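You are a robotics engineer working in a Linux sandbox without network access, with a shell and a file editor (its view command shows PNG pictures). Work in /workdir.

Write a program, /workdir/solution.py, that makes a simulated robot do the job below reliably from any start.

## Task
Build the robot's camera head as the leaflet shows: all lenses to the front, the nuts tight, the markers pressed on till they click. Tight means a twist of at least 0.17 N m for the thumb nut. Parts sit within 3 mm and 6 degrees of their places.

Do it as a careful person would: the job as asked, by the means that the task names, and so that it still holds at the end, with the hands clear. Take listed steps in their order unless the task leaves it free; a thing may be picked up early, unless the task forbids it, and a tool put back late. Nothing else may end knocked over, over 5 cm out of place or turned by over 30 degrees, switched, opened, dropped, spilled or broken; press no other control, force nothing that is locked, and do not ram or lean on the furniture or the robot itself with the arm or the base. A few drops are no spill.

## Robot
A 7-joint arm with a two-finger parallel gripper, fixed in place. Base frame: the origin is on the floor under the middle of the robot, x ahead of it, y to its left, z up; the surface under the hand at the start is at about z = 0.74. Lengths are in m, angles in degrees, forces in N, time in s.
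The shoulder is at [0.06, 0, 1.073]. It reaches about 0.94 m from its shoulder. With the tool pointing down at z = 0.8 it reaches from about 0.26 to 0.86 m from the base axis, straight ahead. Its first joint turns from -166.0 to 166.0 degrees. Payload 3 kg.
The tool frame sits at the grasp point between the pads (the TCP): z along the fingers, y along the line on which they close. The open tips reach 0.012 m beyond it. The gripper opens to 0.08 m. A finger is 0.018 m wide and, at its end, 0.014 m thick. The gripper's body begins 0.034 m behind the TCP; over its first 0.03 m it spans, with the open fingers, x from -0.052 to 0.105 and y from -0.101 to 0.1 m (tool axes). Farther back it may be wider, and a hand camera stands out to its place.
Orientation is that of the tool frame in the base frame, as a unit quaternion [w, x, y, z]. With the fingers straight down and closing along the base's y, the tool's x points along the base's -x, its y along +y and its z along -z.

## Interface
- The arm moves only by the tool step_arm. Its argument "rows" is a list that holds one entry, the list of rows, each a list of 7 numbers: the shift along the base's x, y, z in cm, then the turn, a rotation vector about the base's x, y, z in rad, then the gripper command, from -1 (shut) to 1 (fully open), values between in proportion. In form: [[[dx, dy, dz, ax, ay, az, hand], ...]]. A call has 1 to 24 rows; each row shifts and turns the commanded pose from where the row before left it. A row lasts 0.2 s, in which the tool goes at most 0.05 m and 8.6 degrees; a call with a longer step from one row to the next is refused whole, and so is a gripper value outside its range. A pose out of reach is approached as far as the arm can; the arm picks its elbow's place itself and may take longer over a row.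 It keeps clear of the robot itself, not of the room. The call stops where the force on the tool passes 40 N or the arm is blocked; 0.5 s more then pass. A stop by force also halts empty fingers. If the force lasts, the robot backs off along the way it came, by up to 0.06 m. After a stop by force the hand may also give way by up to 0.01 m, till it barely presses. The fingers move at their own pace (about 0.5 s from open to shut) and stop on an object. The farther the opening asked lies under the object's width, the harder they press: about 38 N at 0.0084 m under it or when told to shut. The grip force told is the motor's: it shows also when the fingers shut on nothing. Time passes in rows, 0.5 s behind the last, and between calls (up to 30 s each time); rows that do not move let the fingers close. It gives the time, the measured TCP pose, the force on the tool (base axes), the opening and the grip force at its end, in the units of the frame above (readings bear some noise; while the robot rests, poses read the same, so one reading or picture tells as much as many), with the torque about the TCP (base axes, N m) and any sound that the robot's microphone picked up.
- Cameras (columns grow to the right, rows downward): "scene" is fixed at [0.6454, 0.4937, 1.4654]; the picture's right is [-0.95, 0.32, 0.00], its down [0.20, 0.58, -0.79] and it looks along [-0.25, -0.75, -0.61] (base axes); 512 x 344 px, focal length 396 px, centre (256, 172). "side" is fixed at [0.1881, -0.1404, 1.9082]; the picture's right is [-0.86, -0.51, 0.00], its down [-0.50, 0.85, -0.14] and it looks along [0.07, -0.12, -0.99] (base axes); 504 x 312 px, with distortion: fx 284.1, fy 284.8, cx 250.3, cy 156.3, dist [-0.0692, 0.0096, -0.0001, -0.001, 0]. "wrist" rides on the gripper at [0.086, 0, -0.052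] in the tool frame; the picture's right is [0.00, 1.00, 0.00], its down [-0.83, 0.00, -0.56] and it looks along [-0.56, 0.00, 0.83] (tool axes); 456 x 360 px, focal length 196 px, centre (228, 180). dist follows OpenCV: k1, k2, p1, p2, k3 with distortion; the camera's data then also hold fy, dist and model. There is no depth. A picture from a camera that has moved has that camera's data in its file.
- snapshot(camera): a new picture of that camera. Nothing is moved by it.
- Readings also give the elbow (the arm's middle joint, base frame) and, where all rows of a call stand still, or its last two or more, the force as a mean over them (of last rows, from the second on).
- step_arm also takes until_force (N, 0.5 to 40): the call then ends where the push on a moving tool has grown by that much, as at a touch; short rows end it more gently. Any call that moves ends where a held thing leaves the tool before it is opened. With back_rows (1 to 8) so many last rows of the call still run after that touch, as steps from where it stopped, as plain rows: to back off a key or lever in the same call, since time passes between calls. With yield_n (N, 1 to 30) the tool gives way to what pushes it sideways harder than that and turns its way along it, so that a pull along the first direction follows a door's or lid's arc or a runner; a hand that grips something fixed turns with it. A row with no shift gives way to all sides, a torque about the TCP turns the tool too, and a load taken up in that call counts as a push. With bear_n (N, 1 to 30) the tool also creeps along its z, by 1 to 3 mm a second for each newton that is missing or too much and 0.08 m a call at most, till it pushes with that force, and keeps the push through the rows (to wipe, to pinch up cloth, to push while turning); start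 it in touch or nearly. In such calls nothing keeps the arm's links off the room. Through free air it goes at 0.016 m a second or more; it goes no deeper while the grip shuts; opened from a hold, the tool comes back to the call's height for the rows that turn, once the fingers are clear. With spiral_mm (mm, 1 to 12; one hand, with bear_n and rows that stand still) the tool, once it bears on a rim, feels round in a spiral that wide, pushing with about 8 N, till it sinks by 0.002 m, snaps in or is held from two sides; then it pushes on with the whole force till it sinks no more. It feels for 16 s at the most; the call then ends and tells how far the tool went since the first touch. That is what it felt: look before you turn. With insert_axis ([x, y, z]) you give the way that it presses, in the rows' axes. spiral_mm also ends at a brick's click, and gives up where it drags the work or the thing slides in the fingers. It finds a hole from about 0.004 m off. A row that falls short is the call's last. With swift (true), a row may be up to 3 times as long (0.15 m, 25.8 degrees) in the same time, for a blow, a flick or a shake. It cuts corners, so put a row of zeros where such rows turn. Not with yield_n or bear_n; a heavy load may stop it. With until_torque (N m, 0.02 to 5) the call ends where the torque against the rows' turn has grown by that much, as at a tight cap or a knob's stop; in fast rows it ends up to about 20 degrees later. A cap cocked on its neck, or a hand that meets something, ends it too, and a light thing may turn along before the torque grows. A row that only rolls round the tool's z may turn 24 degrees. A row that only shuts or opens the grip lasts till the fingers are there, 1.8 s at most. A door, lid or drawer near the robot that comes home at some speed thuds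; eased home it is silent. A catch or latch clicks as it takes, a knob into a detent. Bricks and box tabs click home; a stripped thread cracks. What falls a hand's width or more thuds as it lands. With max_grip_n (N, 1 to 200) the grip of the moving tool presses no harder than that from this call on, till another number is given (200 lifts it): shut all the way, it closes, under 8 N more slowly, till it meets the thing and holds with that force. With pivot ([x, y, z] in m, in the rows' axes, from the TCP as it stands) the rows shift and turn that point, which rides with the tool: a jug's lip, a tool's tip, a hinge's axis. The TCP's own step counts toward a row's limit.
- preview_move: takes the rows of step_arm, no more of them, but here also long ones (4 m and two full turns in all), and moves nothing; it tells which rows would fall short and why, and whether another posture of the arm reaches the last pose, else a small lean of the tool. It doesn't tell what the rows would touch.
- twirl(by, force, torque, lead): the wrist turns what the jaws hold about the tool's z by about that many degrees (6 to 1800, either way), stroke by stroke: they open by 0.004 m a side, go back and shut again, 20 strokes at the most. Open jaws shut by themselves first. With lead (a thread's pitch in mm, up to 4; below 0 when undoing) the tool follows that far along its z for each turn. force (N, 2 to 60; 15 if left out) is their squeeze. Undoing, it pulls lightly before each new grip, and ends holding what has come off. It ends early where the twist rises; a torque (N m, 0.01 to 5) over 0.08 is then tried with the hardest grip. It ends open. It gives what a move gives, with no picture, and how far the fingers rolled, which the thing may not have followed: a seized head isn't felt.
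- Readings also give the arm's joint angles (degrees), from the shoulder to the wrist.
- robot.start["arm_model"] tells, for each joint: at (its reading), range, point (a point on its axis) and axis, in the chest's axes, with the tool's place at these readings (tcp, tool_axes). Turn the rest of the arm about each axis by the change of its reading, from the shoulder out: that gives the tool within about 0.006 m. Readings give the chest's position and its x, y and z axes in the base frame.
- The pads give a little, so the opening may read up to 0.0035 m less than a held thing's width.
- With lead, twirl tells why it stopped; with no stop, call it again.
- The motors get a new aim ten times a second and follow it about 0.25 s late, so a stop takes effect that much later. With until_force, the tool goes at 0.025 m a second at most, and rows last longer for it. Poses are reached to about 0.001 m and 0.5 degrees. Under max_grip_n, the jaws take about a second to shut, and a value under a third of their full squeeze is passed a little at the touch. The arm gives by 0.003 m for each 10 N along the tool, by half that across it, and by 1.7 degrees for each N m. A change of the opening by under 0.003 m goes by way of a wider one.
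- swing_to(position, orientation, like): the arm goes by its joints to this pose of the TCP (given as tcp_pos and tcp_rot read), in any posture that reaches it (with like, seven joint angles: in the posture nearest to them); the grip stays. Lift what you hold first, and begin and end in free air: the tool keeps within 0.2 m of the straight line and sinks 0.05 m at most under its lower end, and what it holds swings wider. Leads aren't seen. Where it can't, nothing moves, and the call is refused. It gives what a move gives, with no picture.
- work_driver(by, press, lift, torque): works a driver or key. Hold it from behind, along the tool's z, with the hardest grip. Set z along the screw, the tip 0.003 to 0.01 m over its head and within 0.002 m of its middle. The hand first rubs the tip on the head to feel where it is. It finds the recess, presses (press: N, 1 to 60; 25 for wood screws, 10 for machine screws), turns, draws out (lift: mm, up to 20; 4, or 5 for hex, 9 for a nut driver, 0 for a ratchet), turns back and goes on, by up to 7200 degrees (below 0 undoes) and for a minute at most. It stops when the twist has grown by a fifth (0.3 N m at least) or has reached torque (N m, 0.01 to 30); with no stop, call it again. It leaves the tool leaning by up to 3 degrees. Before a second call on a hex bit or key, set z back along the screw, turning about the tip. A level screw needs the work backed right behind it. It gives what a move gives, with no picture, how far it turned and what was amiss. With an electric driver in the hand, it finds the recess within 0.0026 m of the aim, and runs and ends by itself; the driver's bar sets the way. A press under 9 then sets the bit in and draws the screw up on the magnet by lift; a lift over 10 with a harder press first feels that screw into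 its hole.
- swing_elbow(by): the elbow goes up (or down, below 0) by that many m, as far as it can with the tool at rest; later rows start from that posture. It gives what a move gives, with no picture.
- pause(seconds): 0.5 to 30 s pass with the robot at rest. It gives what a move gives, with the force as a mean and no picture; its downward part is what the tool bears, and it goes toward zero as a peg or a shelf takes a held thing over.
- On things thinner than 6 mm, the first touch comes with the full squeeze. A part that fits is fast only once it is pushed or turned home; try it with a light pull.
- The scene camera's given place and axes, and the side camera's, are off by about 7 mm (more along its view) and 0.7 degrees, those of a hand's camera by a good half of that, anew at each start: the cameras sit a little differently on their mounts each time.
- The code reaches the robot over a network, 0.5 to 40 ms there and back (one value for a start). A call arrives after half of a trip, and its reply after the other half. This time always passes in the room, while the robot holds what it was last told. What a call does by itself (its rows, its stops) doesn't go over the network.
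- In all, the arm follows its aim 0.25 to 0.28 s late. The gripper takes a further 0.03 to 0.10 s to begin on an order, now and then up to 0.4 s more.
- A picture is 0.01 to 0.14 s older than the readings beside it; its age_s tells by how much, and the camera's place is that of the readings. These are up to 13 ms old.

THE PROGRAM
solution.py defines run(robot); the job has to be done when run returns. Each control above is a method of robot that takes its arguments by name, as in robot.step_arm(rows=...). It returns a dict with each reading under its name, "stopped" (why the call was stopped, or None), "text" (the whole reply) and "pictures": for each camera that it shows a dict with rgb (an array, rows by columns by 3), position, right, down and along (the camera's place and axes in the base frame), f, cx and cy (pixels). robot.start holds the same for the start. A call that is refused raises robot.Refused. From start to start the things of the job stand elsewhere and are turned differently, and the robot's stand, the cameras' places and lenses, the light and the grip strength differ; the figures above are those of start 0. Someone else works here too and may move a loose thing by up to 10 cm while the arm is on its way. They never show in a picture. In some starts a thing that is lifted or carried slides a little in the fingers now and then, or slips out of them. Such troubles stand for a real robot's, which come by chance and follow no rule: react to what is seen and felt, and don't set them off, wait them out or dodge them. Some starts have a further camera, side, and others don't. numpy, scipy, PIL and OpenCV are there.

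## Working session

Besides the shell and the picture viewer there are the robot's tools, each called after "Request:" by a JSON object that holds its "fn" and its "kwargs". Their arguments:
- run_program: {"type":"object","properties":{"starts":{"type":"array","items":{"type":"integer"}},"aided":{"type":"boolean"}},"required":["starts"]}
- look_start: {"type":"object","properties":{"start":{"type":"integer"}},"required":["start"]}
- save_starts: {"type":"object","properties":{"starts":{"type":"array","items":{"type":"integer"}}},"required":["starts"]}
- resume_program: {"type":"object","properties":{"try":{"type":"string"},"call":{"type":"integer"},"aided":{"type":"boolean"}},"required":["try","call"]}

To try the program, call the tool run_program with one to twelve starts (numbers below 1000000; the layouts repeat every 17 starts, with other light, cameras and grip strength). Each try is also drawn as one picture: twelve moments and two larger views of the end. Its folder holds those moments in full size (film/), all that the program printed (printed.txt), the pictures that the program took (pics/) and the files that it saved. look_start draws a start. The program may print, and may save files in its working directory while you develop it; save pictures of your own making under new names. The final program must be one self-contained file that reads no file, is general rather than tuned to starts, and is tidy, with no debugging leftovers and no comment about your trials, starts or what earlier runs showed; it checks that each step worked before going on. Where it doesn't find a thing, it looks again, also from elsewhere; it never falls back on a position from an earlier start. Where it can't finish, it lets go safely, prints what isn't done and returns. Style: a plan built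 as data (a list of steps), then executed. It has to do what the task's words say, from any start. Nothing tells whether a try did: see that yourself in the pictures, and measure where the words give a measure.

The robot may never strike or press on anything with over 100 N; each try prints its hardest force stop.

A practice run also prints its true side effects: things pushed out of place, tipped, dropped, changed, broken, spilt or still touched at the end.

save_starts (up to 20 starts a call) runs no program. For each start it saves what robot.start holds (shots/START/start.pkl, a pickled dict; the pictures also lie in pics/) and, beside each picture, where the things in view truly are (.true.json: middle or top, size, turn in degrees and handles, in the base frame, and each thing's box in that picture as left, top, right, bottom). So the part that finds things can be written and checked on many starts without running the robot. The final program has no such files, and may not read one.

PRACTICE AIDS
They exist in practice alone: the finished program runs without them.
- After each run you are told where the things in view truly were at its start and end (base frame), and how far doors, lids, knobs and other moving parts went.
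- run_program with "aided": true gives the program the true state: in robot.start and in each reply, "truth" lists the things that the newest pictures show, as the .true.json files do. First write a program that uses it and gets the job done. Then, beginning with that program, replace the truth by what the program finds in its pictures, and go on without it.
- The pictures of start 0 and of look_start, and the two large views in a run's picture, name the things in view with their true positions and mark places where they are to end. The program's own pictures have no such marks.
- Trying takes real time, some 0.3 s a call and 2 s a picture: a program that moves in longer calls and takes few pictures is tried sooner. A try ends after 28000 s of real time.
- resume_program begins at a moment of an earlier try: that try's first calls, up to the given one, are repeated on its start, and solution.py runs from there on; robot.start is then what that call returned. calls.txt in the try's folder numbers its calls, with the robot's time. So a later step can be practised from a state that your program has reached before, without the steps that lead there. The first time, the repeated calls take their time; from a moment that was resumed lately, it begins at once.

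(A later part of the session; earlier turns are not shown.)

```bash
cd /workdir && cat src/g_eyes.py
```

```text
# ---------------------------------------------------------------- keeping track of the things

Sighting = namedtuple("Sighting", "quality kind pose evidence")
SURE, GOOD, CLEAR_LEAD = 0.3, 0.5, 15.0
ASKEW, ADRIFT = slack(20, 20, 3, 6, 6, 20), slack(10, 10, 10, 10, 10, 10)


@functools.cache
def rest_models(kind):
    return [kind.model] + [Model(moved(kind.model.solids, rest), 1.0) for rest in rests(kind)[1:]]


def table_places(view, height):
    """The spots of the table's top that the view shows."""
    tone = cv2.GaussianBlur(tones(view.raw), (0, 0), 1.5)
    places = view.on_level(np.stack(np.meshgrid(*map(np.arange, view.size)), -1), height)[..., :2]
    near = np.linalg.norm(places - SHOULDER[:2], axis=-1) < 1.1
    greenness = -tone[..., 1] - tone[..., 2]
    colour = np.median(tone[near & (greenness > np.percentile(greenness[near], 70))], axis=0)
    mask = near & (np.linalg.norm((tone - colour) * [0.2, 1, 1], axis=-1) < 0.09)
    mask = cv2.morphologyEx(mask.astype(np.uint8), cv2.MORPH_OPEN, np.ones((5, 5)))
    _, labels, stats, _ = cv2.connectedComponentsWithStats(mask)
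    areas = stats[1:, cv2.CC_STAT_AREA]
    return places[np.isin(labels, 1 + np.flatnonzero(areas > 0.04 * areas.max()))].astype(np.float32)


def within(kind, a, b, millimetres, degrees):
    """Whether two poses of a thing differ by less than so much."""
    middle = frame(kind.body)
    return bool(np.all(np.less(apart(kind.turned_like(a, b) @ middle, b @ middle), (millimetres, degrees))))


class Bench:
    """What the robot knows of the table and the things on it."""

    def __init__(self, arm):
        self.arm, self.things, self.shunned, self.table = arm, [], [], 0.74
        self.gain, self.correction, self.mounts = np.ones(3), np.eye(4), []
        self.outline, self.first_place = np.zeros((0, 2), np.float32), None

    def all(self, kind):
        return [thing for thing in self.things if thing.kind is kind]

    def present(self, *without):
        """The things whose places are known."""
        return [thing for thing in self.things if not thing.lost and thing not in without]

    # ---- the table

    def learn_table(self, views):
        hull = cv2.convexHull(np.vstack([self.outline] + [table_places(view, self.table) for view in views]))
        self.outline = cv2.approxPolyDP(hull, 0.01, True)[:, 0]

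    def inside_table(self, points):
        """How far the points are from the table's edge, below zero beyond it."""
        sides = ConvexHull(self.outline).equations
        return -(points[..., :2] @ sides[:, :2].T + sides[:, 2]).max(-1)

    def walls(self):
        """Points up the table's edges, but for the one at the robot: a wall may stand there."""
        corners = cv2.boxPoints(cv2.minAreaRect(self.outline))
        edges = sorted((np.linspace(a, b, 40) for a, b in zip(corners, np.roll(corners, 1, axis=0))),
                       key=lambda edge: radius(edge.mean(0)))
        return np.array([(x, y, self.table + z) for x, y in np.vstack(edges[1:]) for z in np.arange(0, 0.6, 0.05)])

    def room(self, *without):
        standing = [thing for thing in self.present(*without) if thing.host is not self.arm]
        return Room([apply(thing.pose, thing.kind.skin) for thing in standing] + [self.walls()], self.table, self.shunned)

    def tallest(self):
        """The height under which all but the leaflet stays, whether its place is known or not."""
        return max([self.table + STUD_TOP * MM] + [apply(thing.pose, thing.kind.model.corners)[:, 2].max() for thing in self.present()
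                                                   if thing.kind is not LEAFLET and thing.host is not self.arm])

    def free_spots(self, thing):
        """Some places in easy reach where there is room for the thing and the hand, the best first."""
        spots = np.array([polar(r, bearing, self.table) for r in np.arange(0.4, 0.7, 0.03) for bearing in range(-110, 111, 3)])
        used = np.vstack([self.room(thing).points, *(pose[:3, 3] for pose in self.shunned)])
        clear = np.minimum(cKDTree(used[:, :2]).query(spots[:, :2])[0], 1.5 * self.inside_table(spots))
        clear -= thing.kind.model.radius
        worth = np.minimum(clear, 0.1) - 0.04 * np.linalg.norm(spots - thing.middle, axis=1)
        worth -= 0.15 * np.abs([radius(spot) - 0.52 for spot in spots])
        chosen = []
        for index in np.argsort(-worth):
            if clear[index] > 0.02 and all(np.linalg.norm(spots[index] - other) > 0.07 for other in chosen):
                chosen.append(spots[index])
        return chosen[:8]

    def whole(self, thing):
        """The thing and all that rides on it."""
        return [thing] + [other for other in self.things if other.host is thing]

    def free_shifts(self, thing):
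        """Short shifts that keep the thing on the table, those first that take it farthest from all else."""
        skin, others = apply(thing.pose, thing.kind.skin), self.room(thing).points
        others = cKDTree(others[others[:, 2] > skin[:, 2].min() + 2 * MM])
        shifts = [30 * MM * turn("z", bearing)[:3, 0] for bearing in range(0, 360, 15)]
        return sorted((shift for shift in shifts if self.inside_table(thing.middle + shift) > 0.03),
                      key=lambda shift: -sum(others.query(skin + share * shift)[0].min() for share in (0.2, 0.5, 1)))

    def shifts_off(self, base, thing):
        """The shifts of the base that draw it away from a part beside it, meet nothing and keep it near its first place."""
        skin, away = apply(base.pose, BASE.skin), (base.middle - thing.middle) * [1, 1, 0]
        others = cKDTree(self.room(thing, *self.whole(base)).points)
        shifts = [length * MM * base.pose[:3, axis] for axis in (0, 1) for length in (40, -40, 25, -25)]
        beside = thing.middle[2] < base.middle[2] and np.linalg.norm(away) < BASE.model.radius + thing.kind.model.radius
        return sorted((shift for shift in shifts if beside and shift @ away > 0 and others.query(skin + shift)[0].min() > 5 * MM
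                       and np.linalg.norm(base.middle + shift - self.first_place) < 43 * MM), key=lambda shift: -shift @ away)

    # ---- the hand's camera

    def look(self):
        """Takes a picture. The camera's place is told more steadily than the tool's, which is therefore mended by it."""
        arm = self.arm
        view = View(arm.robot.snapshot(camera="wrist")["pictures"]["wrist"])
        self.mounts.append(inverse(view.told) @ arm.pose)
        arm.pose = rigid(view.told @ np.mean(self.mounts, axis=0))
        view.blockers = [(hand_in_view(round(arm.width)), arm.pose)]
        return view.balanced(self.gain, self.correction)

    def learn_colours(self, views):
        """Takes the table's known colour as the measure of the camera's cast."""
        pixels = np.vstack([view.raw[:220:4, ::4].reshape(-1, 3) for view in views])
        greenness = -tones(pixels)[:, 1:].sum(1)
        self.gain = np.array(COLOURS["table"]) / np.median(pixels[greenness > np.percentile(greenness, 60)], axis=0)

    def balanced(self, views):
        return [view.balanced(self.gain, self.correction) for view in views]

    def calibrate(self, base, near, far, height=None):
        """Learns from views of the base how the camera sits on the hand. Tells whether that worked."""
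        def solve(pose, views, spans):
            free = slack(20, 20, 10 * (height is None), yaw=10)
            return fit(BASE.model, pose, self.balanced(views), free, spans, mount=slack(4, 4, 4, 0.6, 0.6, 0.6))

        start = base.pose if height is None else on_floor(BASE, base.pose, height)
        best = max((solve(start @ alike, near, (10, 7, 5, 3, 2, 1.5, 1)) for alike in BASE.lookalikes),
                   key=lambda result: result.support)
        if best.support < 0.65:
            return False
        self.correction = best.correction
        far = [view for view in self.balanced(far) if fit(BASE.model, best.pose, [view], slack(), (2,)).support > 0.4]
        best = solve(best.pose, near + far, (3, 2, 1.5, 1, 1))
        self.correction, self.table = best.correction, best.pose[2, 3]
        base.put(best.pose)
        self.first_place = base.middle
        return True

    # ---- weighing a guess. The thing, where given, is the known one that the guess stands for.

    def others(self, pose, thing):
        """The kinds and poses of all else. Where the thing bears others, they have moved along with it."""
        whole = thing.root if thing and thing.kind.big else None
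        return [(other.kind, pose @ inverse(thing.pose) @ other.pose if other.root is whole else other.pose)
                for other in self.present(thing)]

    def match(self, kind, pose, views, thing=None, free=FLAT, spans=(6, 3, 1.5, 1), pivot=None, most=400):
        """Fits a thing to the views from a guess. Tells how good the match is and how much speaks for it."""
        middle = apply(pose, kind.model.middle)
        sights = [(view.eye, middle + 0.08 * unit(middle - view.eye)) for view in views]
        others = [(other.model, place) for other, place in self.others(pose, thing) if any(
            distance_to_line(apply(place, other.model.middle), *sight) < kind.model.radius + other.model.radius for sight in sights)]
        if kind.round and pivot is None:
            free = free * np.r_[1, 1, 1, np.abs(pose[:3, 2]) < 0.95]
        result = fit(kind.model, pose, views, free, spans, others, pivot, most=most)
        quality = result.support * likeness(kind.model, result.pose, views, others) * min(1, result.length / 30)
        return Sighting(quality, kind, kind.turned_like(result.pose, pose), result.length * (result.support - 0.45))

    def taken(self, kind, pose, thing=None):
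        """Whether the place is off the table, or filled by something that is known."""
        points = apply(pose, kind.skin[::max(1, len(kind.skin) // 200)])
        for other, place in self.others(pose, thing):
            local, corners = apply(inverse(place), points), other.model.corners
            filled = ((local > corners.min(0) - MM) & (local < corners.max(0) + MM)).all(1)
            if filled.any() and other.ledge and not (kind.big and thing is None):
                filled = other.model.contains(local, MM)
            if filled.mean() > 0.25:
                return True
        return self.inside_table(points.mean(0)) < 0

    def grounded(self, kind, pose):
        """The pose, raised or lowered till a small part stands on the table or on the big thing that lies there."""
        if kind.big:
            return pose
        over = apply(pose, kind.body) * [1, 1, 0] + 2 * UP
        rays = unit(np.array([(x, y, -250) for x in (-1, 1) for y in (-1, 1)]))
        runs = [thing.kind.model.cast(apply(inverse(thing.pose), over), rays @ thing.pose[:3, :3])[0]
                for thing in self.present() if thing.kind.ledge]
        return on_floor(kind, pose, max([self.table] + [2 - np.sort(run)[2] for run in runs]))

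    def strays(self, thing, views, middle, half):
        """Sightings round a point, at any height and angle, in which the thing explains what nothing else does."""
        def on_table(view, pixels):
            return self.inside_table(view.on_level(pixels, self.table)) > 0.01

        kind, others, poses = thing.kind, [(other.kind.model, other.pose) for other in self.present(thing)], []
        for pose in rummage(kind.model, [Surprise(view, others, on_table) for view in views], middle, half, self.table):
            if not any(within(kind, pose, better, 5, 15) for better in poses):
                poses.append(pose)
        found = [self.match(kind, pose, views, thing, ADRIFT) for pose in poses[:6]]
        return [sighting for sighting in found if not self.taken(kind, sighting.pose, thing)]

    def ways(self, thing, views, free):
        """How well each of the ways in which the thing might lie there fits the views, the best first."""
        kind, sightings, found = thing.kind, [], []
        poses = [thing.pose @ alike for alike in kind.lookalikes]
        if thing.tumbled:
            spot = spot_under(kind, thing.pose)
            poses += [self.grounded(kind, spot @ turn("z", yaw) @ rest)
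                      for rest in rests(kind) for yaw in range(0, 360, 90) if not kind.big]
            sightings = self.strays(thing, views, thing.middle, 0.04) if len(views) > 1 else []
        sightings += [self.match(kind, pose, views, thing, free) for pose in poses]
        for sighting in sorted(sightings, key=lambda way: -way.evidence):
            if not any(within(kind, sighting.pose, better.pose, 8, 25) for better in found):
                found.append(sighting)
        return found

    # ---- searching

    def evidence(self, views, middle, half, floor):
        """The evidence over a level, open to a search but for what is off the table or behind the leaflet."""
        evidence = Evidence(views, middle, half, floor, 4 * MM, LEVELS)
        evidence.open = self.inside_table(evidence.places) > 0
        for leaflet in self.all(LEAFLET):
            local = (evidence.places - leaflet.pose[:2, 3]) @ leaflet.pose[:2, :2]
            evidence.open &= (np.abs(local[:, 0]) > 0.21) | (local[:, 1] < 0)
        return evidence

    def floors(self, views, middle, half, ledges):
        """The evidence over the table round a point, and over such ledges there."""
        near = [thing for thing in self.present() if thing.kind in ledges
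                and np.linalg.norm((thing.middle - middle)[:2]) < half + thing.kind.model.radius]
        return [self.evidence(views, middle, half, self.table)] + [
            self.evidence(views, thing.middle, thing.kind.model.radius + 0.02, thing.pose[2, 3] + thing.kind.ledge * MM)
            for thing in near]

    def sightings(self, kind, floors, views, thing=None, tumbled=False):
        """The free places at which the views may show such a thing, the likeliest first."""
        found, highest = [], np.inf if tumbled or kind.big else self.table + (TRAY_TOP + 1) * MM
        for number, evidence in itertools.product(range(len(rests(kind)) if tumbled else 1), floors):
            rest, model = rests(kind)[number], rest_models(kind)[number]
            step = 3 if kind is LEAFLET else 6 if model.radius > 0.05 else 15
            turns = range(0, kind.period if abs(rest[2, 2]) > 0.5 else 360, step)
            poses = (self.grounded(kind, spot @ rest) for _, spot in search(model, evidence, turns, 24))
            poses = (pose for pose in poses if pose[2, 3] < highest and not self.taken(kind, pose, thing))
            for pose in itertools.islice(poses, 3 if kind.big or number else 9):
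                near = nearest_views(views, kind.model, pose, 4)
                matches = [self.match(kind, pose @ alike, near, thing, spans=(5, 3, 1.5), most=120)
                           for alike in kind.lookalikes[:1 if number else None] if near]
                found += sorted(matches, key=lambda sighting: sighting.evidence)[-1:]
        return sorted((sighting for sighting in found if not self.taken(kind, sighting.pose, thing)),
                      key=lambda sighting: -sighting.quality)

    def find(self, thing, views, middle, half):
        """The places round a point at which the views may show this thing, the likeliest first."""
        if thing.kind.big:
            heights = {thing.pose[2, 3]} | ({self.table, self.table + RAILS * MM} if thing.kind is TOP_PLATE else set())
            floors = [self.evidence(views, middle, half + thing.kind.model.radius, height) for height in heights]
        else:
            floors = self.floors(views, middle, half, (TRAY, STAND, BASE, TOP_PLATE) if thing.tumbled else (TRAY,))
        return self.sightings(thing.kind, floors, views, thing, thing.tumbled and not thing.kind.big)

    def take_stock(self, wanted, views, least=SURE, tumbled=False):
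        """Adds the wanted things that are still missing, the big ones first. Returns the kinds that it can't find."""
        def missing():
            return list(Counter(wanted) - Counter(thing.kind for thing in self.things))

        def admit(kinds, floors):
            found = [sighting for kind in kinds for sighting in self.sightings(kind, floors, views, tumbled=tumbled)]
            for quality, kind, pose, _ in sorted(found, key=lambda sighting: -sighting.quality):
                if quality > least and kind in missing() and not self.taken(kind, pose):
                    self.things.append(Thing(kind, pose, tumbled and not kind.big))

        if LEAFLET in missing():
            admit([LEAFLET], [Evidence(views, SHOULDER, 1.1, self.table, 6 * MM, [0])])
        low, high = self.outline.min(0), self.outline.max(0)
        table = self.evidence(views, (low + high) / 2, (high - low).max() / 2 + 0.05, self.table)
        admit([kind for kind in missing() if kind.big and kind is not LEAFLET], [table])
        trays = [self.evidence(views, tray.middle, 0.13, self.table + TRAY_TOP * MM) for tray in self.all(TRAY)]
        admit([kind for kind in missing() if not kind.big], [table, *trays])
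        return missing()

    def follow(self, thing, view):
        """Finds the thing anew in the view. Tells whether it was still about in its place."""
        kind, before = thing.kind, thing.pose
        best = self.match(kind, before, [view], thing, spans=(8, 4, 2, 1.5, 1))
        if best.quality < GOOD:
            best = max([best, *self.find(thing, [view], thing.middle, 0.14)], key=lambda sighting: sighting.quality)
        if best.quality < SURE:
            thing.lost = True
            raise Mishap(f"the {kind.name} is not where it was")
        thing.shift(kind.turned_like(best.pose, before))
        stayed = within(kind, thing.pose, before, 4, 6)
        thing.examined &= stayed
        return stayed

    def review(self, views, fallen):
        """Finds out whether a fallen part has shifted or toppled its loose neighbours."""
        for thing in self.present(fallen):
            if thing.host is None and not thing.kind.big and np.linalg.norm(thing.middle - fallen.middle) < 0.15:
                seen = self.match(thing.kind, thing.pose, views, thing)
                if seen.quality > GOOD and seen.evidence > CLEAR_LEAD:
                    thing.shift(seen.pose)
                elif seen.quality < SURE and seen.evidence < -CLEAR_LEAD:
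                    thing.come_loose(thing.pose, lost=True)

    def notice(self, view, thing):
        """Follows a loose part that has come to lie next to the thing. Tells whether there is one."""
        loose = [other for other in self.things if other.host is None and not other.kind.big and other is not thing
                 and np.linalg.norm(other.middle - thing.middle) < 0.22]
        floors = self.floors([view], thing.middle, 0.1, ())
        for kind in dict.fromkeys(other.kind for other in loose):
            for quality, _, pose, evidence in self.sightings(kind, floors, [view])[:1]:
                gone = [other for other in loose if other.kind is kind and self.match(kind, other.pose, [view], other).quality < SURE]
                if quality > GOOD and evidence > CLEAR_LEAD and gone:
                    other = min(gone, key=lambda other: apart(other.pose, pose)[0])
                    other.put(pose)
                    other.examined = other.lost = False
                    return True
        return False
```

```bash
cd /workdir && cat src/e_arm.py; cat dev/rl.py
```

```text
# ---------------------------------------------------------------- the arm

DOWN = np.diag([-1.0, 1.0, -1.0, 1.0])
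SHOULDER = np.array([0.06, 0.0, 1.073])
MAST = np.array([-0.165, 0.175])
UPPER_ARM, FOREARM, ELBOW_OFFSET, WRIST_OFFSET, HAND_LENGTH = 316.0, 384.0, 82.5, 88.0, 207.0
JOINTS = [("z", at()), ("y", at()), ("z", at(ELBOW_OFFSET, 0, UPPER_ARM)), ("y", at(-ELBOW_OFFSET, 0, FOREARM)),
          ("z", at()), ("y", at(-WRIST_OFFSET)), ("z", at(z=HAND_LENGTH))]
LOWEST, HIGHEST = np.array([[-155, -92, -155, 34, -60, -8, -198], [155, 92, 155, 171, 60, 165, 108]])
MIDRANGE = (LOWEST + HIGHEST) / 2
WRIST_SWINGS = np.array([0] + [s * a for a in (3, 6, 10, 15, 20, 26, 33, 41, 50, 60) for s in (-1, 1)])
FULL_OPENING, SHUT = 80.0, 1.0
EYE = np.array([86.0, 0.0, -52.0])


def azimuth(point):
    return np.degrees(np.arctan2(point[1] - SHOULDER[1], point[0] - SHOULDER[0]))


def radius(point):
    return np.hypot(*(point[:2] - SHOULDER[:2]))


def polar(r, degrees, z):
    return np.r_[SHOULDER[:2] + r * turn("z", degrees)[:2, 0], z]


def tool_pose(position, yaw, lean=0.0):
    """Fingers down; the camera looks along the yaw, and a lean tips the fingers that way."""
    return shifted(turn("z", yaw) @ DOWN @ turn("y", -lean), position)


def reached(joints):
    """The pose of the tool at these joint angles."""
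    pose = frame(SHOULDER)
    for (axis, link), angle in zip(JOINTS, joints):
        pose = pose @ turn(axis, angle) @ link
    return pose


def postures(pose):
    """Joint angles that reach the pose, one row for each of several ways that the wrist may point, and their costs."""
    flange = pose[:3, 3] - HAND_LENGTH * MM * pose[:3, 2] - SHOULDER
    sideways = np.array([-flange[1], flange[0], 0])
    across = sideways @ pose[:3, :3]
    j7 = np.arctan2(across[0], across[1]) + np.radians(WRIST_SWINGS)
    hand = pose[:3, :3] @ spins("z", -j7)
    wrist = flange + WRIST_OFFSET * MM * hand[:, :, 0]
    upper, fore = np.hypot(UPPER_ARM, ELBOW_OFFSET) * MM, np.hypot(FOREARM, ELBOW_OFFSET) * MM
    stretch = ((wrist ** 2).sum(1) - upper ** 2 - fore ** 2) / (2 * upper * fore)
    j4 = np.arccos(stretch.clip(-1, 1)) + np.arctan2(ELBOW_OFFSET, UPPER_ARM) + np.arctan2(ELBOW_OFFSET, FOREARM)
    under = MM * (ELBOW_OFFSET * (np.cos(j4) - 1) - UPPER_ARM * np.sin(j4))
    along = MM * (ELBOW_OFFSET * np.sin(j4) + UPPER_ARM * np.cos(j4) + FOREARM)
    x, y, z = (wrist[:, None] @ hand)[:, 0].T
    j5 = np.arcsin((-y / under).clip(-1, 1))
    j6 = np.arctan2(under * np.cos(j5), along) - np.arctan2(x, z)
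    arm = hand @ spins("y", -j6) @ spins("z", -j5) @ spins("y", -j4)
    side = np.where(arm[:, 2, 0] < 0, 1, -1)
    j1 = np.arctan2(side * arm[:, 1, 2], side * arm[:, 0, 2])
    j2, j3 = side * np.arccos(arm[:, 2, 2].clip(-1, 1)), np.arctan2(side * arm[:, 2, 1], -side * arm[:, 2, 0])
    joints = wrap(np.degrees([j1, j2, j3, j4, j5, j6, j7]).T - MIDRANGE) + MIDRANGE
    good = (arm[:, :, 1] @ sideways > 0) & (stretch < 1) & ((LOWEST < joints) & (joints < HIGHEST)).all(1)

    if good.any():
        elbow = arm @ (MM * np.array([ELBOW_OFFSET, 0, UPPER_ARM]))
        bulge = wrist + 75 * MM * hand[:, :, 1]
        bones = np.array([0 * elbow, elbow, bulge, flange + 0 * elbow, pose[:3, 3] - SHOULDER + 0 * elbow])[..., :2]
        spine = SHOULDER[:2] + bones[:-1] + np.multiply.outer(np.arange(6) / 5, bones[1:] - bones[:-1])
        good &= ((spine - MAST) ** 2).sum(-1).min((0, 1)) > 0.11 ** 2
    cost = (joints[:, 4] / 25) ** 2 + (arm[:, 2, 1] / 0.35) ** 2 + (joints[:, 2] / 45) ** 2
    return joints, np.where(good, cost, np.inf)


def posture(pose):
    """The easiest joint angles that reach the pose with room to spare, and how strained they are: or None and infinity."""
    joints, costs = postures(pose)
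    best = costs.argmin()
    return joints[best] if costs[best] < np.inf else None, costs[best]


def blend(a, b, share):
    """The pose on the straight way from a to b."""
    rotation = Rotation.from_rotvec(share * rotation_between(a, b)).as_matrix() @ a[:3, :3]
    return frame(a[:3, 3] + share * (b[:3, 3] - a[:3, 3]), rotation)


def straight(a, b, step=30 * MM):
    count = max(np.linalg.norm(b[:3, 3] - a[:3, 3]) / step, np.linalg.norm(rotation_between(a, b)) / 0.1, 1)
    count = int(np.ceil(count))
    return [blend(a, b, (k + 1) / count) for k in range(count)]


def apart(a, b):
    """The distance in mm and the angle in degrees between two poses."""
    return np.linalg.norm(a[:3, 3] - b[:3, 3]) / MM, np.degrees(np.linalg.norm(rotation_between(a, b)))


class Arm:
    """Moves the tool and keeps its latest readings."""

    def __init__(self, robot):
        self.robot, self.opening, self.clicked = robot, FULL_OPENING, False
        self.read(robot.start)

    def read(self, reply):
        """Takes in a reply. The arm then aims at where it stands."""
        self.reply = reply
        self.aim = self.pose = frame(reply["tcp_pos"], Rotation.from_quat(np.roll(reply["tcp_rot"], -1)).as_matrix())

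    @property
    def joints(self):
        return np.array(self.reply["joint angles"], float)

    @property
    def width(self):
        return self.reply["gripper_width"] / MM

    @property
    def empty(self):
        return self.opening == 0 and self.width < 3

    def call(self, control, **arguments):
        """Runs one of the robot's controls and listens for a marker that snaps on or pops off."""
        self.read(getattr(self.robot, control)(**arguments))
        for sound in re.findall("snap|pop", str(self.reply.get("heard", ""))):
            self.clicked = sound == "snap"
        if self.empty:
            raise Mishap("the fingers have shut on nothing")
        return self.reply

    def follow(self, poses, **options):
        """Goes through the poses, one a row. Tells whether it got through without a stop."""
        hand = float(np.clip(2 * self.opening / FULL_OPENING - 1, -1, 1))
        for first in range(0, len(poses), 24):
            part = poses[first:first + 24]
            rows = [[*(100 * (b[:3, 3] - a[:3, 3])).tolist(), *rotation_between(a, b).tolist(), hand]
                    for a, b in itertools.pairwise([self.aim, *part])]
            if self.call("step_arm", rows=[rows], **options)["stopped"]:
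                return False
            self.aim = part[-1]
        return True

    def move(self, pose, step=30 * MM, **options):
        """Goes straight to the pose from where the readings say that the tool is."""
        self.aim = self.pose
        return self.follow(straight(self.aim, pose, step), **options)

    def bear(self, force, **options):
        """Presses straight down with this force."""
        self.follow([self.aim] * 8, bear_n=force, insert_axis=[0, 0, -1], **options)
        self.aim = self.pose

    def swing(self, joints):
        """Goes to this posture by the joints. Tells whether the robot found a way."""
        pose = reached(joints)
        orientation = np.roll(Rotation.from_matrix(pose[:3, :3]).as_quat(), 1)
        try:
            self.call("swing_to", position=pose[:3, 3].tolist(), orientation=orientation.tolist(), like=joints.tolist())
        except self.robot.Refused:
            return False
        if self.reply["stopped"]:
            raise Mishap("the arm was stopped in a swing")
        return True

    def grip(self, opening, **options):
        self.opening = opening
        self.follow([self.aim], **options)
"""offline access to traced runs"""
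exec(open('dev/lib.py').read())
import types,os
KINDS={k:v for k,v in globals().items() if isinstance(v,Kind)}
def state(run,n,what='look'): return pickle.load(open('runs/%s/%s_%0*d.pkl'%(run,what,3 if what=='look' else 2,n),'rb'))
def bench_of(s):
    b=Bench(types.SimpleNamespace(pose=s['tool'],width=s['width'])); b.table,b.gain,b.correction,b.outline=s['table'],s['gain'],s['correction'],s['outline'].reshape(-1,2)
    b.things=[Thing(KINDS[k],p) for k,p,_,_ in s['things']]
    for t,(k,p,h,flags) in zip(b.things,s['things']):
        if isinstance(flags,dict): t.__dict__.update(flags)
        if h is not None: t.put(p,b.arm if h=='arm' else b.things[h])
    b.first_place=s.get('first',b.things[0].middle if b.things else None)
    return b
def look(run,n,cal=None):
    s=state(run,n); cal=cal or s; T=s['told']
    d=dict(rgb=cv2.imdecode(s['png'],1),position=T[:3,3],right=T[:3,0],down=T[:3,1],along=T[:3,2],f=s['focal'][0],cx=s['centre'][0]+.5,cy=s['centre'][1]+.5)
    v=View(d).balanced(cal["gain"],cal["correction"]); v.blockers=[(hand_in_view(round(s["width"])),s["tool"])]; v.number=n; v.tool=s['tool']; return v
def show(run,ns,kinds=None,s=2,cols=3,out='v/a.png',nxt=0):
    ims=[]
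    for n in ns:
        v=look(run,n); b=bench_of(state(run,n+nxt)); im=cv2.resize(v.rgb.clip(0,255).astype('u1')[...,::-1],None,fx=s,fy=s,interpolation=cv2.INTER_CUBIC)
        for t in b.things:
            if t.kind is LEAFLET or (kinds is not None and t.kind not in kinds): continue
            o=visible_outline(v,t.kind.model,t.pose,b.neighbours(t.kind,t.pose,[t]),most=600)
            for q in v.project(apply(t.pose,o.points)): cv2.circle(im,tuple(np.round((q+.5)*s*8-4).astype(int)),4,(0,255,255),-1,shift=3)
        cv2.putText(im,str(n),(5,22),0,.8,(0,0,255),2); ims.append(im)
    ims+=[ims[0]*0]*(-len(ims)%cols); cv2.imwrite(out,np.vstack([np.hstack(ims[i:i+cols]) for i in range(0,len(ims),cols)]))
```

```bash
cd /workdir && sed -n 170,200p runs/033_start129/log.txt | cut -c1-250; echo; sed -n 280,300p runs/033_start123/log.txt | cut -c1-250; grep -n "STOP\|stopped" runs/033_start123/log.txt runs/033_start127/log.txt | cut -c1-250 | head -20; grep -n "force" runs/033_start123/calls.txt | head -5; tail -5 runs/033_start123/calls.txt; cat dev/trace.py
```

```text
 229  422.1   ways top plate [59] 0.2s q 0.82 e 239 r0 [551.3 251.1 760.4|0.0 0.0 -22.2] d [0.0 0.0 0.0|0.0 0.0 0.0] | next [(74, 0)]
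 229  422.1   route top plate cost 6 0.3s lean 0/0 w 54 to r0
 232  429.0   match top plate [60] q 0.66 e 181 d [-0.4 0.0 0.0|0.0 0.0 0.0]
 236  433.2   match top plate [61] q 0.56 e 139 d [0.1 0.1 0.0|0.0 0.0 0.1]
 237  434.6   picked top plate w 53.7 local [-0.2 -0.1 8.6|179.8 0.2 -179.7]
 239  439.8 DEVDROP top plate [295.2 476.7 870.1|-0.1 0.2 26.9] row 17 of 5 18
 241  441.8 MISHAP the fingers have shut on nothing
 241  441.8 PRINT setback at top plate: the fingers have shut on nothing
 243  445.1   TRUTH top plate [0.316, 0.508, 0.771] yaw 26.0 tilt 34 off 44
 248  451.7   STRAYS top plate [62, 63, 64] 0.16 4.8s ['q 0.72 e 507 r0 [317.9 503.9 765.3|-33.8 -0.0 26.1]', 'q 0.29 e -56 r0 [322.2 505.3 760.5|-27.3 -2.0 26.9]']
 248  451.7   FIND top plate [62, 63, 64] 0.16 3.5s ['q 0.23 e -26 r0 [316.8 507.0 760.4|0.0 0.0 27.7]', 'q 0.18 e -38 r0 [317.6 500.6 740.8|0.0 0.0 25.5]', 'q 0.17 e -39 r0 [317.8 500.7 740.4|0.0 0.0 25.5]']
 250  463.5   ways top plate [65] 0.3s q 0.63 e 190 r0 [317.6 503.9 765.6|-33.7 -0.3 26.0] d [-0.2 -0.1 0.3|0.2 -0.1 -0.3] | next [(66, 0)]
 252  467.7   ways top plate [65, 66] 3.5s q 0.64 e 349 r0 [318.0 503.9 765.7|-33.8 -0.1 26.0] d [0.3 -0.2 -0.0|-0.1 0.1 0.2] | next [(154, 0), (20, 0)]
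 254  474.2   ways top plate [65, 66, 67] 4.1s q 0.73 e 608 r0 [318.0 504.2 765.1|-33.7 0.1 26.1] d [0.1 0.6 -0.3|0.1 0.1 0.1] | next [(239, 0), (-171, 0)]
 254  474.2   review lost: []
 254  474.2 STEP 11 top plate
 254  474.2   route top plate cost 49 0.0s lean 28/6 w 42 to r0
 257  485.9   match top plate [68] q 0.70 e 263 d [-0.1 -0.1 -0.1|-0.0 -0.1 0.1]
 261  489.9   match top plate [69] q 0.58 e 242 d [0.1 0.4 0.3|0.0 0.1 -0.1]
 262  491.3   picked top plate w 41.0 local [19.0 0.0 18.4|174.2 -0.2 -89.6]
 266  497.3 MISHAP the top plate has slid far in the fingers
 266  497.3 PRINT setback at top plate: the top plate has slid far in the fingers
 266  497.3 MISHAP there is no place to put the top plate down
 266  497.3 PRINT setback at top plate: there is no place to put the top plate down
 266  497.3 MISHAP there is no place to put the top plate down
 266  497.3 PRINT setback at top plate: there is no place to put the top plate down
 266  497.3 MISHAP there is no place to put the top plate down
 266  497.3 PRINT setback at top plate: there is no place to put the top plate down
 266  497.3 GAVE UP top plate

 353  661.8 STEP 24 left long marker
 353  661.8   route long marker cost 0 0.4s lean 0/0 w 19 to r0
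 354  664.1   ODD SWING [2.0, -12.0, -2.0, 160.0, 1.0, 33.0, -44.0] [48.0, 2.0, -0.0, 143.0, 0.0, 35.0, -42.0] [39.0, 2.0, 9.0, 143.0, -1.0, 35.0, -41.0]
 357  669.3   match long marker [87] q 0.71 e 99 d [-0.5 0.2 0.0|0.0 0.0 0.0]
 361  673.0   match long marker [88] q 0.60 e 96 d [0.0 -0.5 0.0|0.0 0.0 0.0]
 362  674.5   picked long marker w 17.2 local [-1.5 0.6 63.3|180.0 0.4 89.9]
 363  675.5 DEVDROP long marker [373.1 349.6 809.7|-0.0 -0.0 179.9] row 0 of 8 23
 365  677.3 MISHAP the fingers have shut on nothing
 365  677.3 PRINT setback at left long marker: the fingers have shut on nothing
 368  680.9   ODD SWING [38.0, 2.0, 10.0, 143.0, -1.0, 34.0, -41.0] [50.0, -0.0, -0.0, 142.0, 0.0, 38.0, 101.0] [39.0, -0.0, 11.0, 142.0, 0.0, 38.0, 101.0]
 371  685.9   ODD SWING [39.0, 1.0, 11.0, 140.0, -0.0, 39.0, 102.0] [48.0, -2.0, 0.0, 145.0, 0.0, 38.0, 0.0] [38.0, -2.0, 10.0, 145.0, 1.0, 37.0, -1.0]
 373  689.0   ODD SWING [38.0, -2.0, 10.0, 145.0, 1.0, 37.0, -1.0] [47.0, -0.0, -0.0, 142.0, -0.0, 38.0, -101.0] [37.0, -0.0, 9.0, 142.0, 0.0, 38.0, -102.0]
 375  692.4   STRAYS long marker [89, 90, 91] 0.16 2.9s ['q 0.79 e 147 r0 [371.6 349.9 748.2|-0.1 -0.3 -3.3]']
 375  692.4   FIND long marker [89, 90, 91] 0.16 1.3s ['q 0.80 e 152 r0 [371.4 350.0 748.4|0.0 0.0 0.0]', 'q 0.80 e 152 r0 [371.4 350.0 748.4|0.0 0.0 0.0]', 'q 0.16 e -103 r1 [365.0 352.6 755.7|88.0 -0.1 70.9]']
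 379  703.5   ways long marker [92] 0.5s q 0.79 e 94 r0 [371.6 349.8 747.2|0.6 0.6 90.0] d [0.2 -0.2 -1.2|0.6 0.6 90.0] | next [(-40, 1), (-62, 1)]
 383  711.9   ways long marker [92, 93] 2.4s q 0.75 e 218 r0 [371.7 349.9 748.2|0.0 0.1 -180.0] d [0.1 -0.1 1.0|-0.6 0.7 90.0] | next [(-58, 1), (-159, 1)]
 384  716.0   ODD SWING [29.0, 5.0, 18.0, 140.0, 23.0, 37.0, -106.0] [43.0, 6.0, 5.0, 135.0, 0.0, 54.0, -177.0] [35.0, 6.0, 14.0, 135.0, -0.0, 54.0, -176.0]
 387  720.9   ways long marker [92, 93, 94] 3.5s q 0.76 e 323 r0 [371.5 350.0 748.3|0.1 -0.1 -14.6] d [0.1 -0.1 0.1|0.1 0.1 165.4] | next [(-165, 1), (-236, 1)]
 387  720.9   review lost: []
 387  720.9 STEP 24 left long marker
 387  720.9   route long marker cost 0 0.0s lean 0/0 w 19 to r0
runs/033_start123/log.txt:5:  42   61.4   CALL step_arm {'until_force': 2} | stops so far: 1, the hardest at 40 N stopped in row 10: the force on the tool passed its limit at 40 N (the readings are from after the stop) F [-0.1, -0.2, 0.5] T [-0.01, 0
runs/033_start123/log.txt:42:  58  113.5   CALL step_arm {'until_force': 4} | stops so far: 1, the hardest at 40 N stopped in row 4: TOUCH F [0.2, -1.4, 0.4] T [0.0, -0.01, 0.03] z 816.0 w 55.5
runs/033_start123/log.txt:44:  59  114.9   CALL step_arm {'bear_n': 8, 'spiral_mm': 4} | the tool went since the first touch: [0.0001, -0.0012, 0.0001] stops so far: 1, the hardest at 40 N stopped in row 8: it sank and bears again, or is held from tw
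runs/033_start123/log.txt:45:  60  121.0   CALL step_arm {'until_force': 4} | stops so far: 1, the hardest at 40 N stopped in row 2: TOUCH F [-1.1, -0.2, 1.4] T [-0.04, 0.03, 0.02] z 812.2 w 55.5
runs/033_start123/log.txt:59:  82  161.1   CALL step_arm {'until_force': 4} | stops so far: 1, the hardest at 40 N stopped in row 4: TOUCH F [0.8, -0.5, 0.2] T [0.0, 0.01, -0.01] z 819.8 w 35.4
runs/033_start123/log.txt:61:  83  162.4   CALL step_arm {'bear_n': 8, 'spiral_mm': 4} | the tool went since the first touch: [0.001, -0.0013, 0.0] stops so far: 1, the hardest at 40 N stopped in row 8: it sank and bears again, or is held from two si
runs/033_start123/log.txt:62:  84  167.9   CALL step_arm {'until_force': 4} | stops so far: 1, the hardest at 40 N stopped in row 2: TOUCH F [0.4, -0.7, 0.6] T [-0.08, -0.02, 0.0] z 815.7 w 35.4
runs/033_start123/log.txt:74: 102  199.0   CALL step_arm {'until_force': 4} | stops so far: 1, the hardest at 40 N stopped in row 5: TOUCH F [-0.3, -1.0, -1.0] T [0.02, -0.02, 0.0] z 813.0 w 55.7
runs/033_start123/log.txt:86: 120  230.7   CALL step_arm {'until_force': 4} | stops so far: 1, the hardest at 40 N stopped in row 3: TOUCH F [-0.7, -1.1, -0.4] T [0.01, -0.04, 0.02] z 816.9 w 31.5
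runs/033_start123/log.txt:89: 122  249.8   CALL step_arm {'until_force': 4} | stops so far: 1, the hardest at 40 N stopped in row 2: TOUCH F [0.5, 0.7, -0.5] T [0.01, 0.0, -0.07] z 806.3 w 31.5
runs/033_start123/log.txt:101: 140  281.1   CALL step_arm {'until_force': 4} | stops so far: 1, the hardest at 40 N stopped in row 12: TOUCH F [0.5, 3.6, -0.7] T [0.09, -0.01, 0.0] z 866.4 w 14.2
runs/033_start123/log.txt:115: 159  328.1   CALL step_arm {'until_force': 4} | stops so far: 1, the hardest at 40 N stopped in row 9: TOUCH F [3.4, -1.6, 0.5] T [-0.06, -0.04, -0.01] z 870.3 w 13.6
runs/033_start123/log.txt:117: 160  330.4   CALL step_arm {'bear_n': 8, 'spiral_mm': 4} | the tool went since the first touch: [0.0014, -0.0006, -0.0479] stops so far: 1, the hardest at 40 N stopped in row 8: it sank and bears again, or is held from 
runs/033_start123/log.txt:118: 161  336.3   CALL step_arm {'until_force': 4} | stops so far: 1, the hardest at 40 N stopped in row 2: TOUCH F [0.6, -1.0, -0.9] T [-0.04, 0.01, -0.01] z 821.9 w 13.5
runs/033_start123/log.txt:130: 179  359.6   CALL step_arm {'until_force': 4} | stops so far: 1, the hardest at 40 N stopped in row 23: TOUCH F [-0.9, 0.0, 1.2] T [0.02, 0.02, 0.04] z 840.9 w 14.1
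runs/033_start123/log.txt:132: 180  364.6   CALL step_arm {'bear_n': 8, 'spiral_mm': 4} | the tool went since the first touch: [0.0003, 0.0002, -0.0004] stops so far: 1, the hardest at 40 N stopped in row 8: it sank and bears again, or is held from t
runs/033_start123/log.txt:133: 181  372.2   CALL step_arm {'until_force': 4} | stops so far: 1, the hardest at 40 N stopped in row 2: TOUCH F [-0.3, 0.9, -0.2] T [0.01, -0.01, 0.03] z 823.7 w 13.4
runs/033_start123/log.txt:145: 198  396.9   CALL step_arm {'until_force': 4} | stops so far: 1, the hardest at 40 N stopped in row 9: TOUCH F [2.2, 2.4, -1.5] T [0.12, -0.09, 0.0] z 869.7 w 14.3
runs/033_start123/log.txt:148: 200  422.1   CALL step_arm {'until_force': 4} | stops so far: 1, the hardest at 40 N stopped in row 2: TOUCH F [0.6, 0.3, 0.9] T [0.0, 0.0, 0.0] z 821.2 w 14.1
runs/033_start123/log.txt:178: 236  485.5   CALL step_arm {'until_force': 4} | stops so far: 1, the hardest at 40 N stopped in row 8: TOUCH F [0.4, 0.4, -2.5] T [-0.01, 0.01, 0.04] z 843.8 w 53.6
521 995.1 s swing_to
522 995.1 s snapshot
523 1000.0 s swing_to
524 1000.0 s snapshot
525 1007.1 s swing_to


# ---- DEV TRACE
import pickle as _pk, time as _time, traceback as _tb, base64 as _b64, zlib as _zl, sys as _sys
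_KINDS={k:v for k,v in globals().items() if isinstance(v,Kind)}; _KN={id(v):k for k,v in _KINDS.items()}
_S={'looks':0,'calls':0,'w':None,'quiet':0}
import warnings as _W; _W.filterwarnings('ignore',message='Gimbal')
def _ps(p):
    r=Rotation.from_matrix(p[:3,:3]).as_euler('xyz',degrees=True); return '[%.1f %.1f %.1f|%.1f %.1f %.1f]'%(*(p[:3,3]*1e3),*r)
import builtins as _B
_LOG=open('log.txt','w')
def _log(*a): _B.print('%4d %6.1f'%(_S['calls'],_S['w'].arm.reply['clock']),*a,flush=True,file=_LOG)
_TR=[]
_CALLS=open('calls.pkl','wb')
def _truth(r):
    T=r.get('truth') or []
    if isinstance(T,dict): T=[t for v in T.values() for t in v]
    _S['truth']=T
    for t in T:
        c=np.array(t.get('centre',[0,0,0])); C=[(np.linalg.norm(c-o['centre']),i) for i,o in enumerate(_TR) if o['name']==t['name']]
        if C and min(C)[0]<.003 and abs(_TR[min(C)[1]].get('tilt',0)-t.get('tilt',0))<5: continue
        if np.linalg.norm(c-_S['w'].arm.pose[:3,3])<.03 and _S['w'].held: continue
        K=[(np.linalg.norm(c-x.middle),x) for x in _S['w'].bench.things if x.kind.name.split()[-1]==t['name'].split()[-1]]
        if K and (min(k[0] for k in K)>.006 or t.get('tilt',0)>20) and 'find the parts' in _S['w'].checked: _log('  TRUTH',t['name'],t['centre'],'yaw',t.get('yaw'),'tilt',t.get('tilt'),'off %.0f'%(min(k[0] for k in K)*1e3))
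        _TR.append(t)
def _state(w):
    b=w.bench
    return dict(things=[(_KN[id(t.kind)],t.pose,'arm' if t.host is w.arm else b.things.index(t.host) if t.host in b.things else None,dict(steps=list(t.steps),lost=t.lost,tumbled=t.tumbled,examined=t.examined)) for t in b.things],
        table=b.table,gain=b.gain,correction=b.correction,outline=b.outline,tool=w.arm.pose,width=w.arm.width,calls=_S['calls'],opening=w.arm.opening,checked=list(w.checked),pinch=w.pinch,shunned=list(b.shunned),mounts=list(b.mounts),first=b.first_place,looks=_S['looks'])
def _restore(w,s):
    b=w.bench; b.table,b.gain,b.correction,b.outline=s['table'],s['gain'],s['correction'],s['outline']
    b.things=[Thing(_KINDS[k],p) for k,p,_,_ in s['things']]
    for t,(k,p,h,flags) in zip(b.things,s['things']):
        t.__dict__.update(flags)
        if h is not None: t.put(p,w.arm if h=='arm' else b.things[h])
    w.arm.opening,w.checked,w.pinch,b.shunned=s['opening'],s['checked'],s.get('pinch'),s.get('shunned',[]); b.mounts=s.get('mounts',[]); b.first_place=s.get('first',b.things[0].middle if b.things else None); _S['calls'],_S['looks']=s['calls'],s['looks']
    w.held=next((t for t in b.things if t.host is w.arm),None)
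def _wrap(cls,name,after=None,before=None):
    f=getattr(cls,name)
    def g(self,*a,**k):
        c=before(self,*a,**k) if before else None
        r=f(self,*a,**k)
        if after: after(self,r,c,*a,**k)
        return r
    setattr(cls,name,g)
def _after_call(r,control,k):
    _S['calls']+=1; _S.setdefault('tz',[]).append(r['torque'][2])
    t=r['text']; extra=[l for l in t.split('\n') if not l.startswith(('clock','tcp_','ft_force','torque','gripper_','joint angles','elbow','chest','truth','joints allow','mean force'))]
    odd=r.get('stopped') or control!='step_arm' and control!='swing_to' or 'heard' in t or 'bear_n' in k
    if odd: _log('  CALL',control,{a:b for a,b in k.items() if a not in('rows','like','orientation','position','insert_axis')},'|',' '.join(extra).replace('the force on the tool changed by as much as was asked','TOUCH').replace("; the commanded pose now lies on the row's line, as far along as the tool got",'').replace('; the commanded pose is now the measured one','')[:400],'F',r['ft_force'],'T',r['torque'],'z %.1f w %.1f'%(r['tcp_pos'][2]*1e3,r['gripper_width']*1e3))
def _after_look(b,v,c):
    _S['calls']+=1; _S['looks']+=1; v.number=_S['looks']
    _pk.dump(dict(_state(_S['w']),truth=_S.get('truth'),png=cv2.imencode('.png',v.raw.astype('u1'))[1],told=v.told,focal=v.focal,centre=v.centre),open('look_%03d.pkl'%_S['looks'],'wb'))
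_wrap(Bench,'look',_after_look)
def _quiet(cls,name,after):
    f=getattr(cls,name)
    def g(self,*a,**k):
        _S['quiet']+=1; t=_time.process_time()
        try: r=f(self,*a,**k)
        finally: _S['quiet']-=1
        after(self,r,_time.process_time()-t,*a,**k); return r
    setattr(cls,name,g)
def _sg(x): return 'q %.2f e %.0f r%d %s'%(x.quality,x.evidence,rest_of(x.kind,x.pose),_ps(x.pose))
_wrap(Bench,'match',lambda b,r,c,kind,pose,views,*a,**k: _S['quiet'] or _log('  match',kind.name,[v.number for v in views],'q %.2f e %.0f'%(r.quality,r.evidence),'d',_ps(inverse(pose)@r.pose)))
_quiet(Bench,'ways',lambda b,r,t,thing,views,free:_log('  ways',thing.kind.name,[v.number for v in views],'%.1fs'%t,_sg(r[0]),'d',_ps(inverse(thing.pose)@r[0].pose),'| next',[(round(x.evidence),rest_of(x.kind,x.pose)) for x in r[1:3]]))
_quiet(Bench,'find',lambda b,r,t,thing,views,m,half:_log('  FIND',thing.kind.name,[v.number for v in views],half,'%.1fs'%t,[_sg(x) for x in r[:3]]))
_quiet(Bench,'strays',lambda b,r,t,thing,views,m,half:half>.05 and _log('  STRAYS',thing.kind.name,[v.number for v in views],half,'%.1fs'%t,[_sg(x) for x in sorted(r,key=lambda x:-x.quality)[:2]]))
_quiet(Bench,'notice',lambda b,r,t,*a:(r or t>4) and _log('  NOTICE',r,'%.1fs'%t))
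_quiet(Bench,'take_stock',lambda b,r,t,*a,**k:_log('  stock missing',[x.name for x in r],'%.1fs'%t))
_quiet(Worker,'check_hold',lambda w,r,t,view:_log('  hold' if r else '  HOLD CHANGED',[view.number],'%.1fs'%t,_ps(w.held.local)))
_quiet(Bench,'review',lambda b,r,t,*a:_log('  review lost:',[x.kind.name for x in b.things if x.lost]))
_wrap(Worker,'withstands',lambda w,r,c,*a:_log('  withstands',r,_S['tz'][c:]),lambda *a:len(_S['tz']))
_wrap(Bench,'calibrate',lambda b,r,c,*a:_log('  calibrate',r,'table %.2f'%(b.table*1e3),'corr',_ps(b.correction)))
_p=plan_next
def plan_next(kind,*a):
    t=_time.process_time(); r=_p(kind,*a)
    _log('  route' if r.final else '  DETOUR',kind.name,'cost %.0f'%r.cost,'%.1fs'%(_time.process_time()-t),r.grasp and 'lean %.0f/%.0f w %d to r%d'%(lean_of(r.pick.tool),lean_of(r.place.tool),r.grasp.width,rest_of(kind,r.place.pose))); return r
_wrap(Worker,'pick',lambda w,r,c,thing,*a,**k:r and _log('  picked',thing.kind.name,'w %.1f'%w.arm.width,'local',_ps(thing.local)))
_wrap(Worker,'lower',lambda w,r,c,*a,**k:_log('  lower short %.2f'%r,'F',w.arm.reply['ft_force'],'off',_ps(inverse(a[0])@w.held.pose)))
_wrap(Worker,'find_parts',lambda w,r,c,*a:[_B.print('       ',t.kind.name,_ps(t.pose),file=_LOG) for t in w.bench.things])
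def _before_step(w,step):
    k=[s.name for s in PLAN].index(step.name); _pk.dump(_state(w),open('step_%02d.pkl'%k,'wb')); _log('STEP',k,step.name); _S['step']=k
    if k>=_S.get('stop',99): raise _Stop()
class _Stop(BaseException): pass
for _a in {s.action for s in PLAN}: _wrap(Worker,_a,None,_before_step)
def _after_init(w,r,c,robot):
    _S['w']=w
    if _S.get('resume'): _restore(w,_S['resume'])
_wrap(Worker,'__init__',_after_init)
_mi=Mishap.__init__
def _mishap(self,*a): _log('MISHAP',*a); Exception.__init__(self,*a)
Mishap.__init__=_mishap
_run=run
class _Spy:
    def __init__(s,r): s._r=r
    def __getattr__(s,n):
        f=getattr(s._r,n)
        if n in('start','Refused'): return f
        def g(**k):
            j0,t0=_S['w'].arm.joints,_S['w'].arm.reply['clock']
            try: r=f(**k)
            except s._r.Refused as e: _log('  REFUSED',n,str(e)[:200],j0.round().tolist(),np.round(k.get('like',0)).tolist()); raise
            if n!='snapshot':
                _pk.dump((_S['calls']+1,n,k,{a:b for a,b in r.items() if a not in('pictures','truth')}),_CALLS); _CALLS.flush()
            if n=='swing_to' and np.abs(np.array(r['joint angles'])-k['like']).max()>8 and not r['stopped']: _log('  ODD SWING',j0.round().tolist(),np.round(k['like']).tolist(),np.round(r['joint angles']).tolist())
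            if n=='snapshot':
                try: _truth(r)
                except Exception as e: _log('truth?',repr(e),str(r.get('truth'))[:200])
            else: _after_call(r,n,k)
            return r
        return g
def print(*a,**k):
    _log('PRINT',*a)
    if a[:1]==('NOT DONE:',): _B.print('NOT DONE',a[1][:25])
    e=_sys.exc_info()[1]
    if e is not None and not isinstance(e,Mishap): _tb.print_exc(file=_LOG); _LOG.flush(); _S.get('bug')==repr(e) or _B.print('BUG',repr(e)); _S['bug']=repr(e)
def run(robot):
    try: _run(_Spy(robot)); _B.print('END at %.0f s'%_S['w'].arm.reply['clock'])
    except _Stop: _B.print('stopped as asked')
    except Exception: _tb.print_exc(file=_sys.stdout)
```

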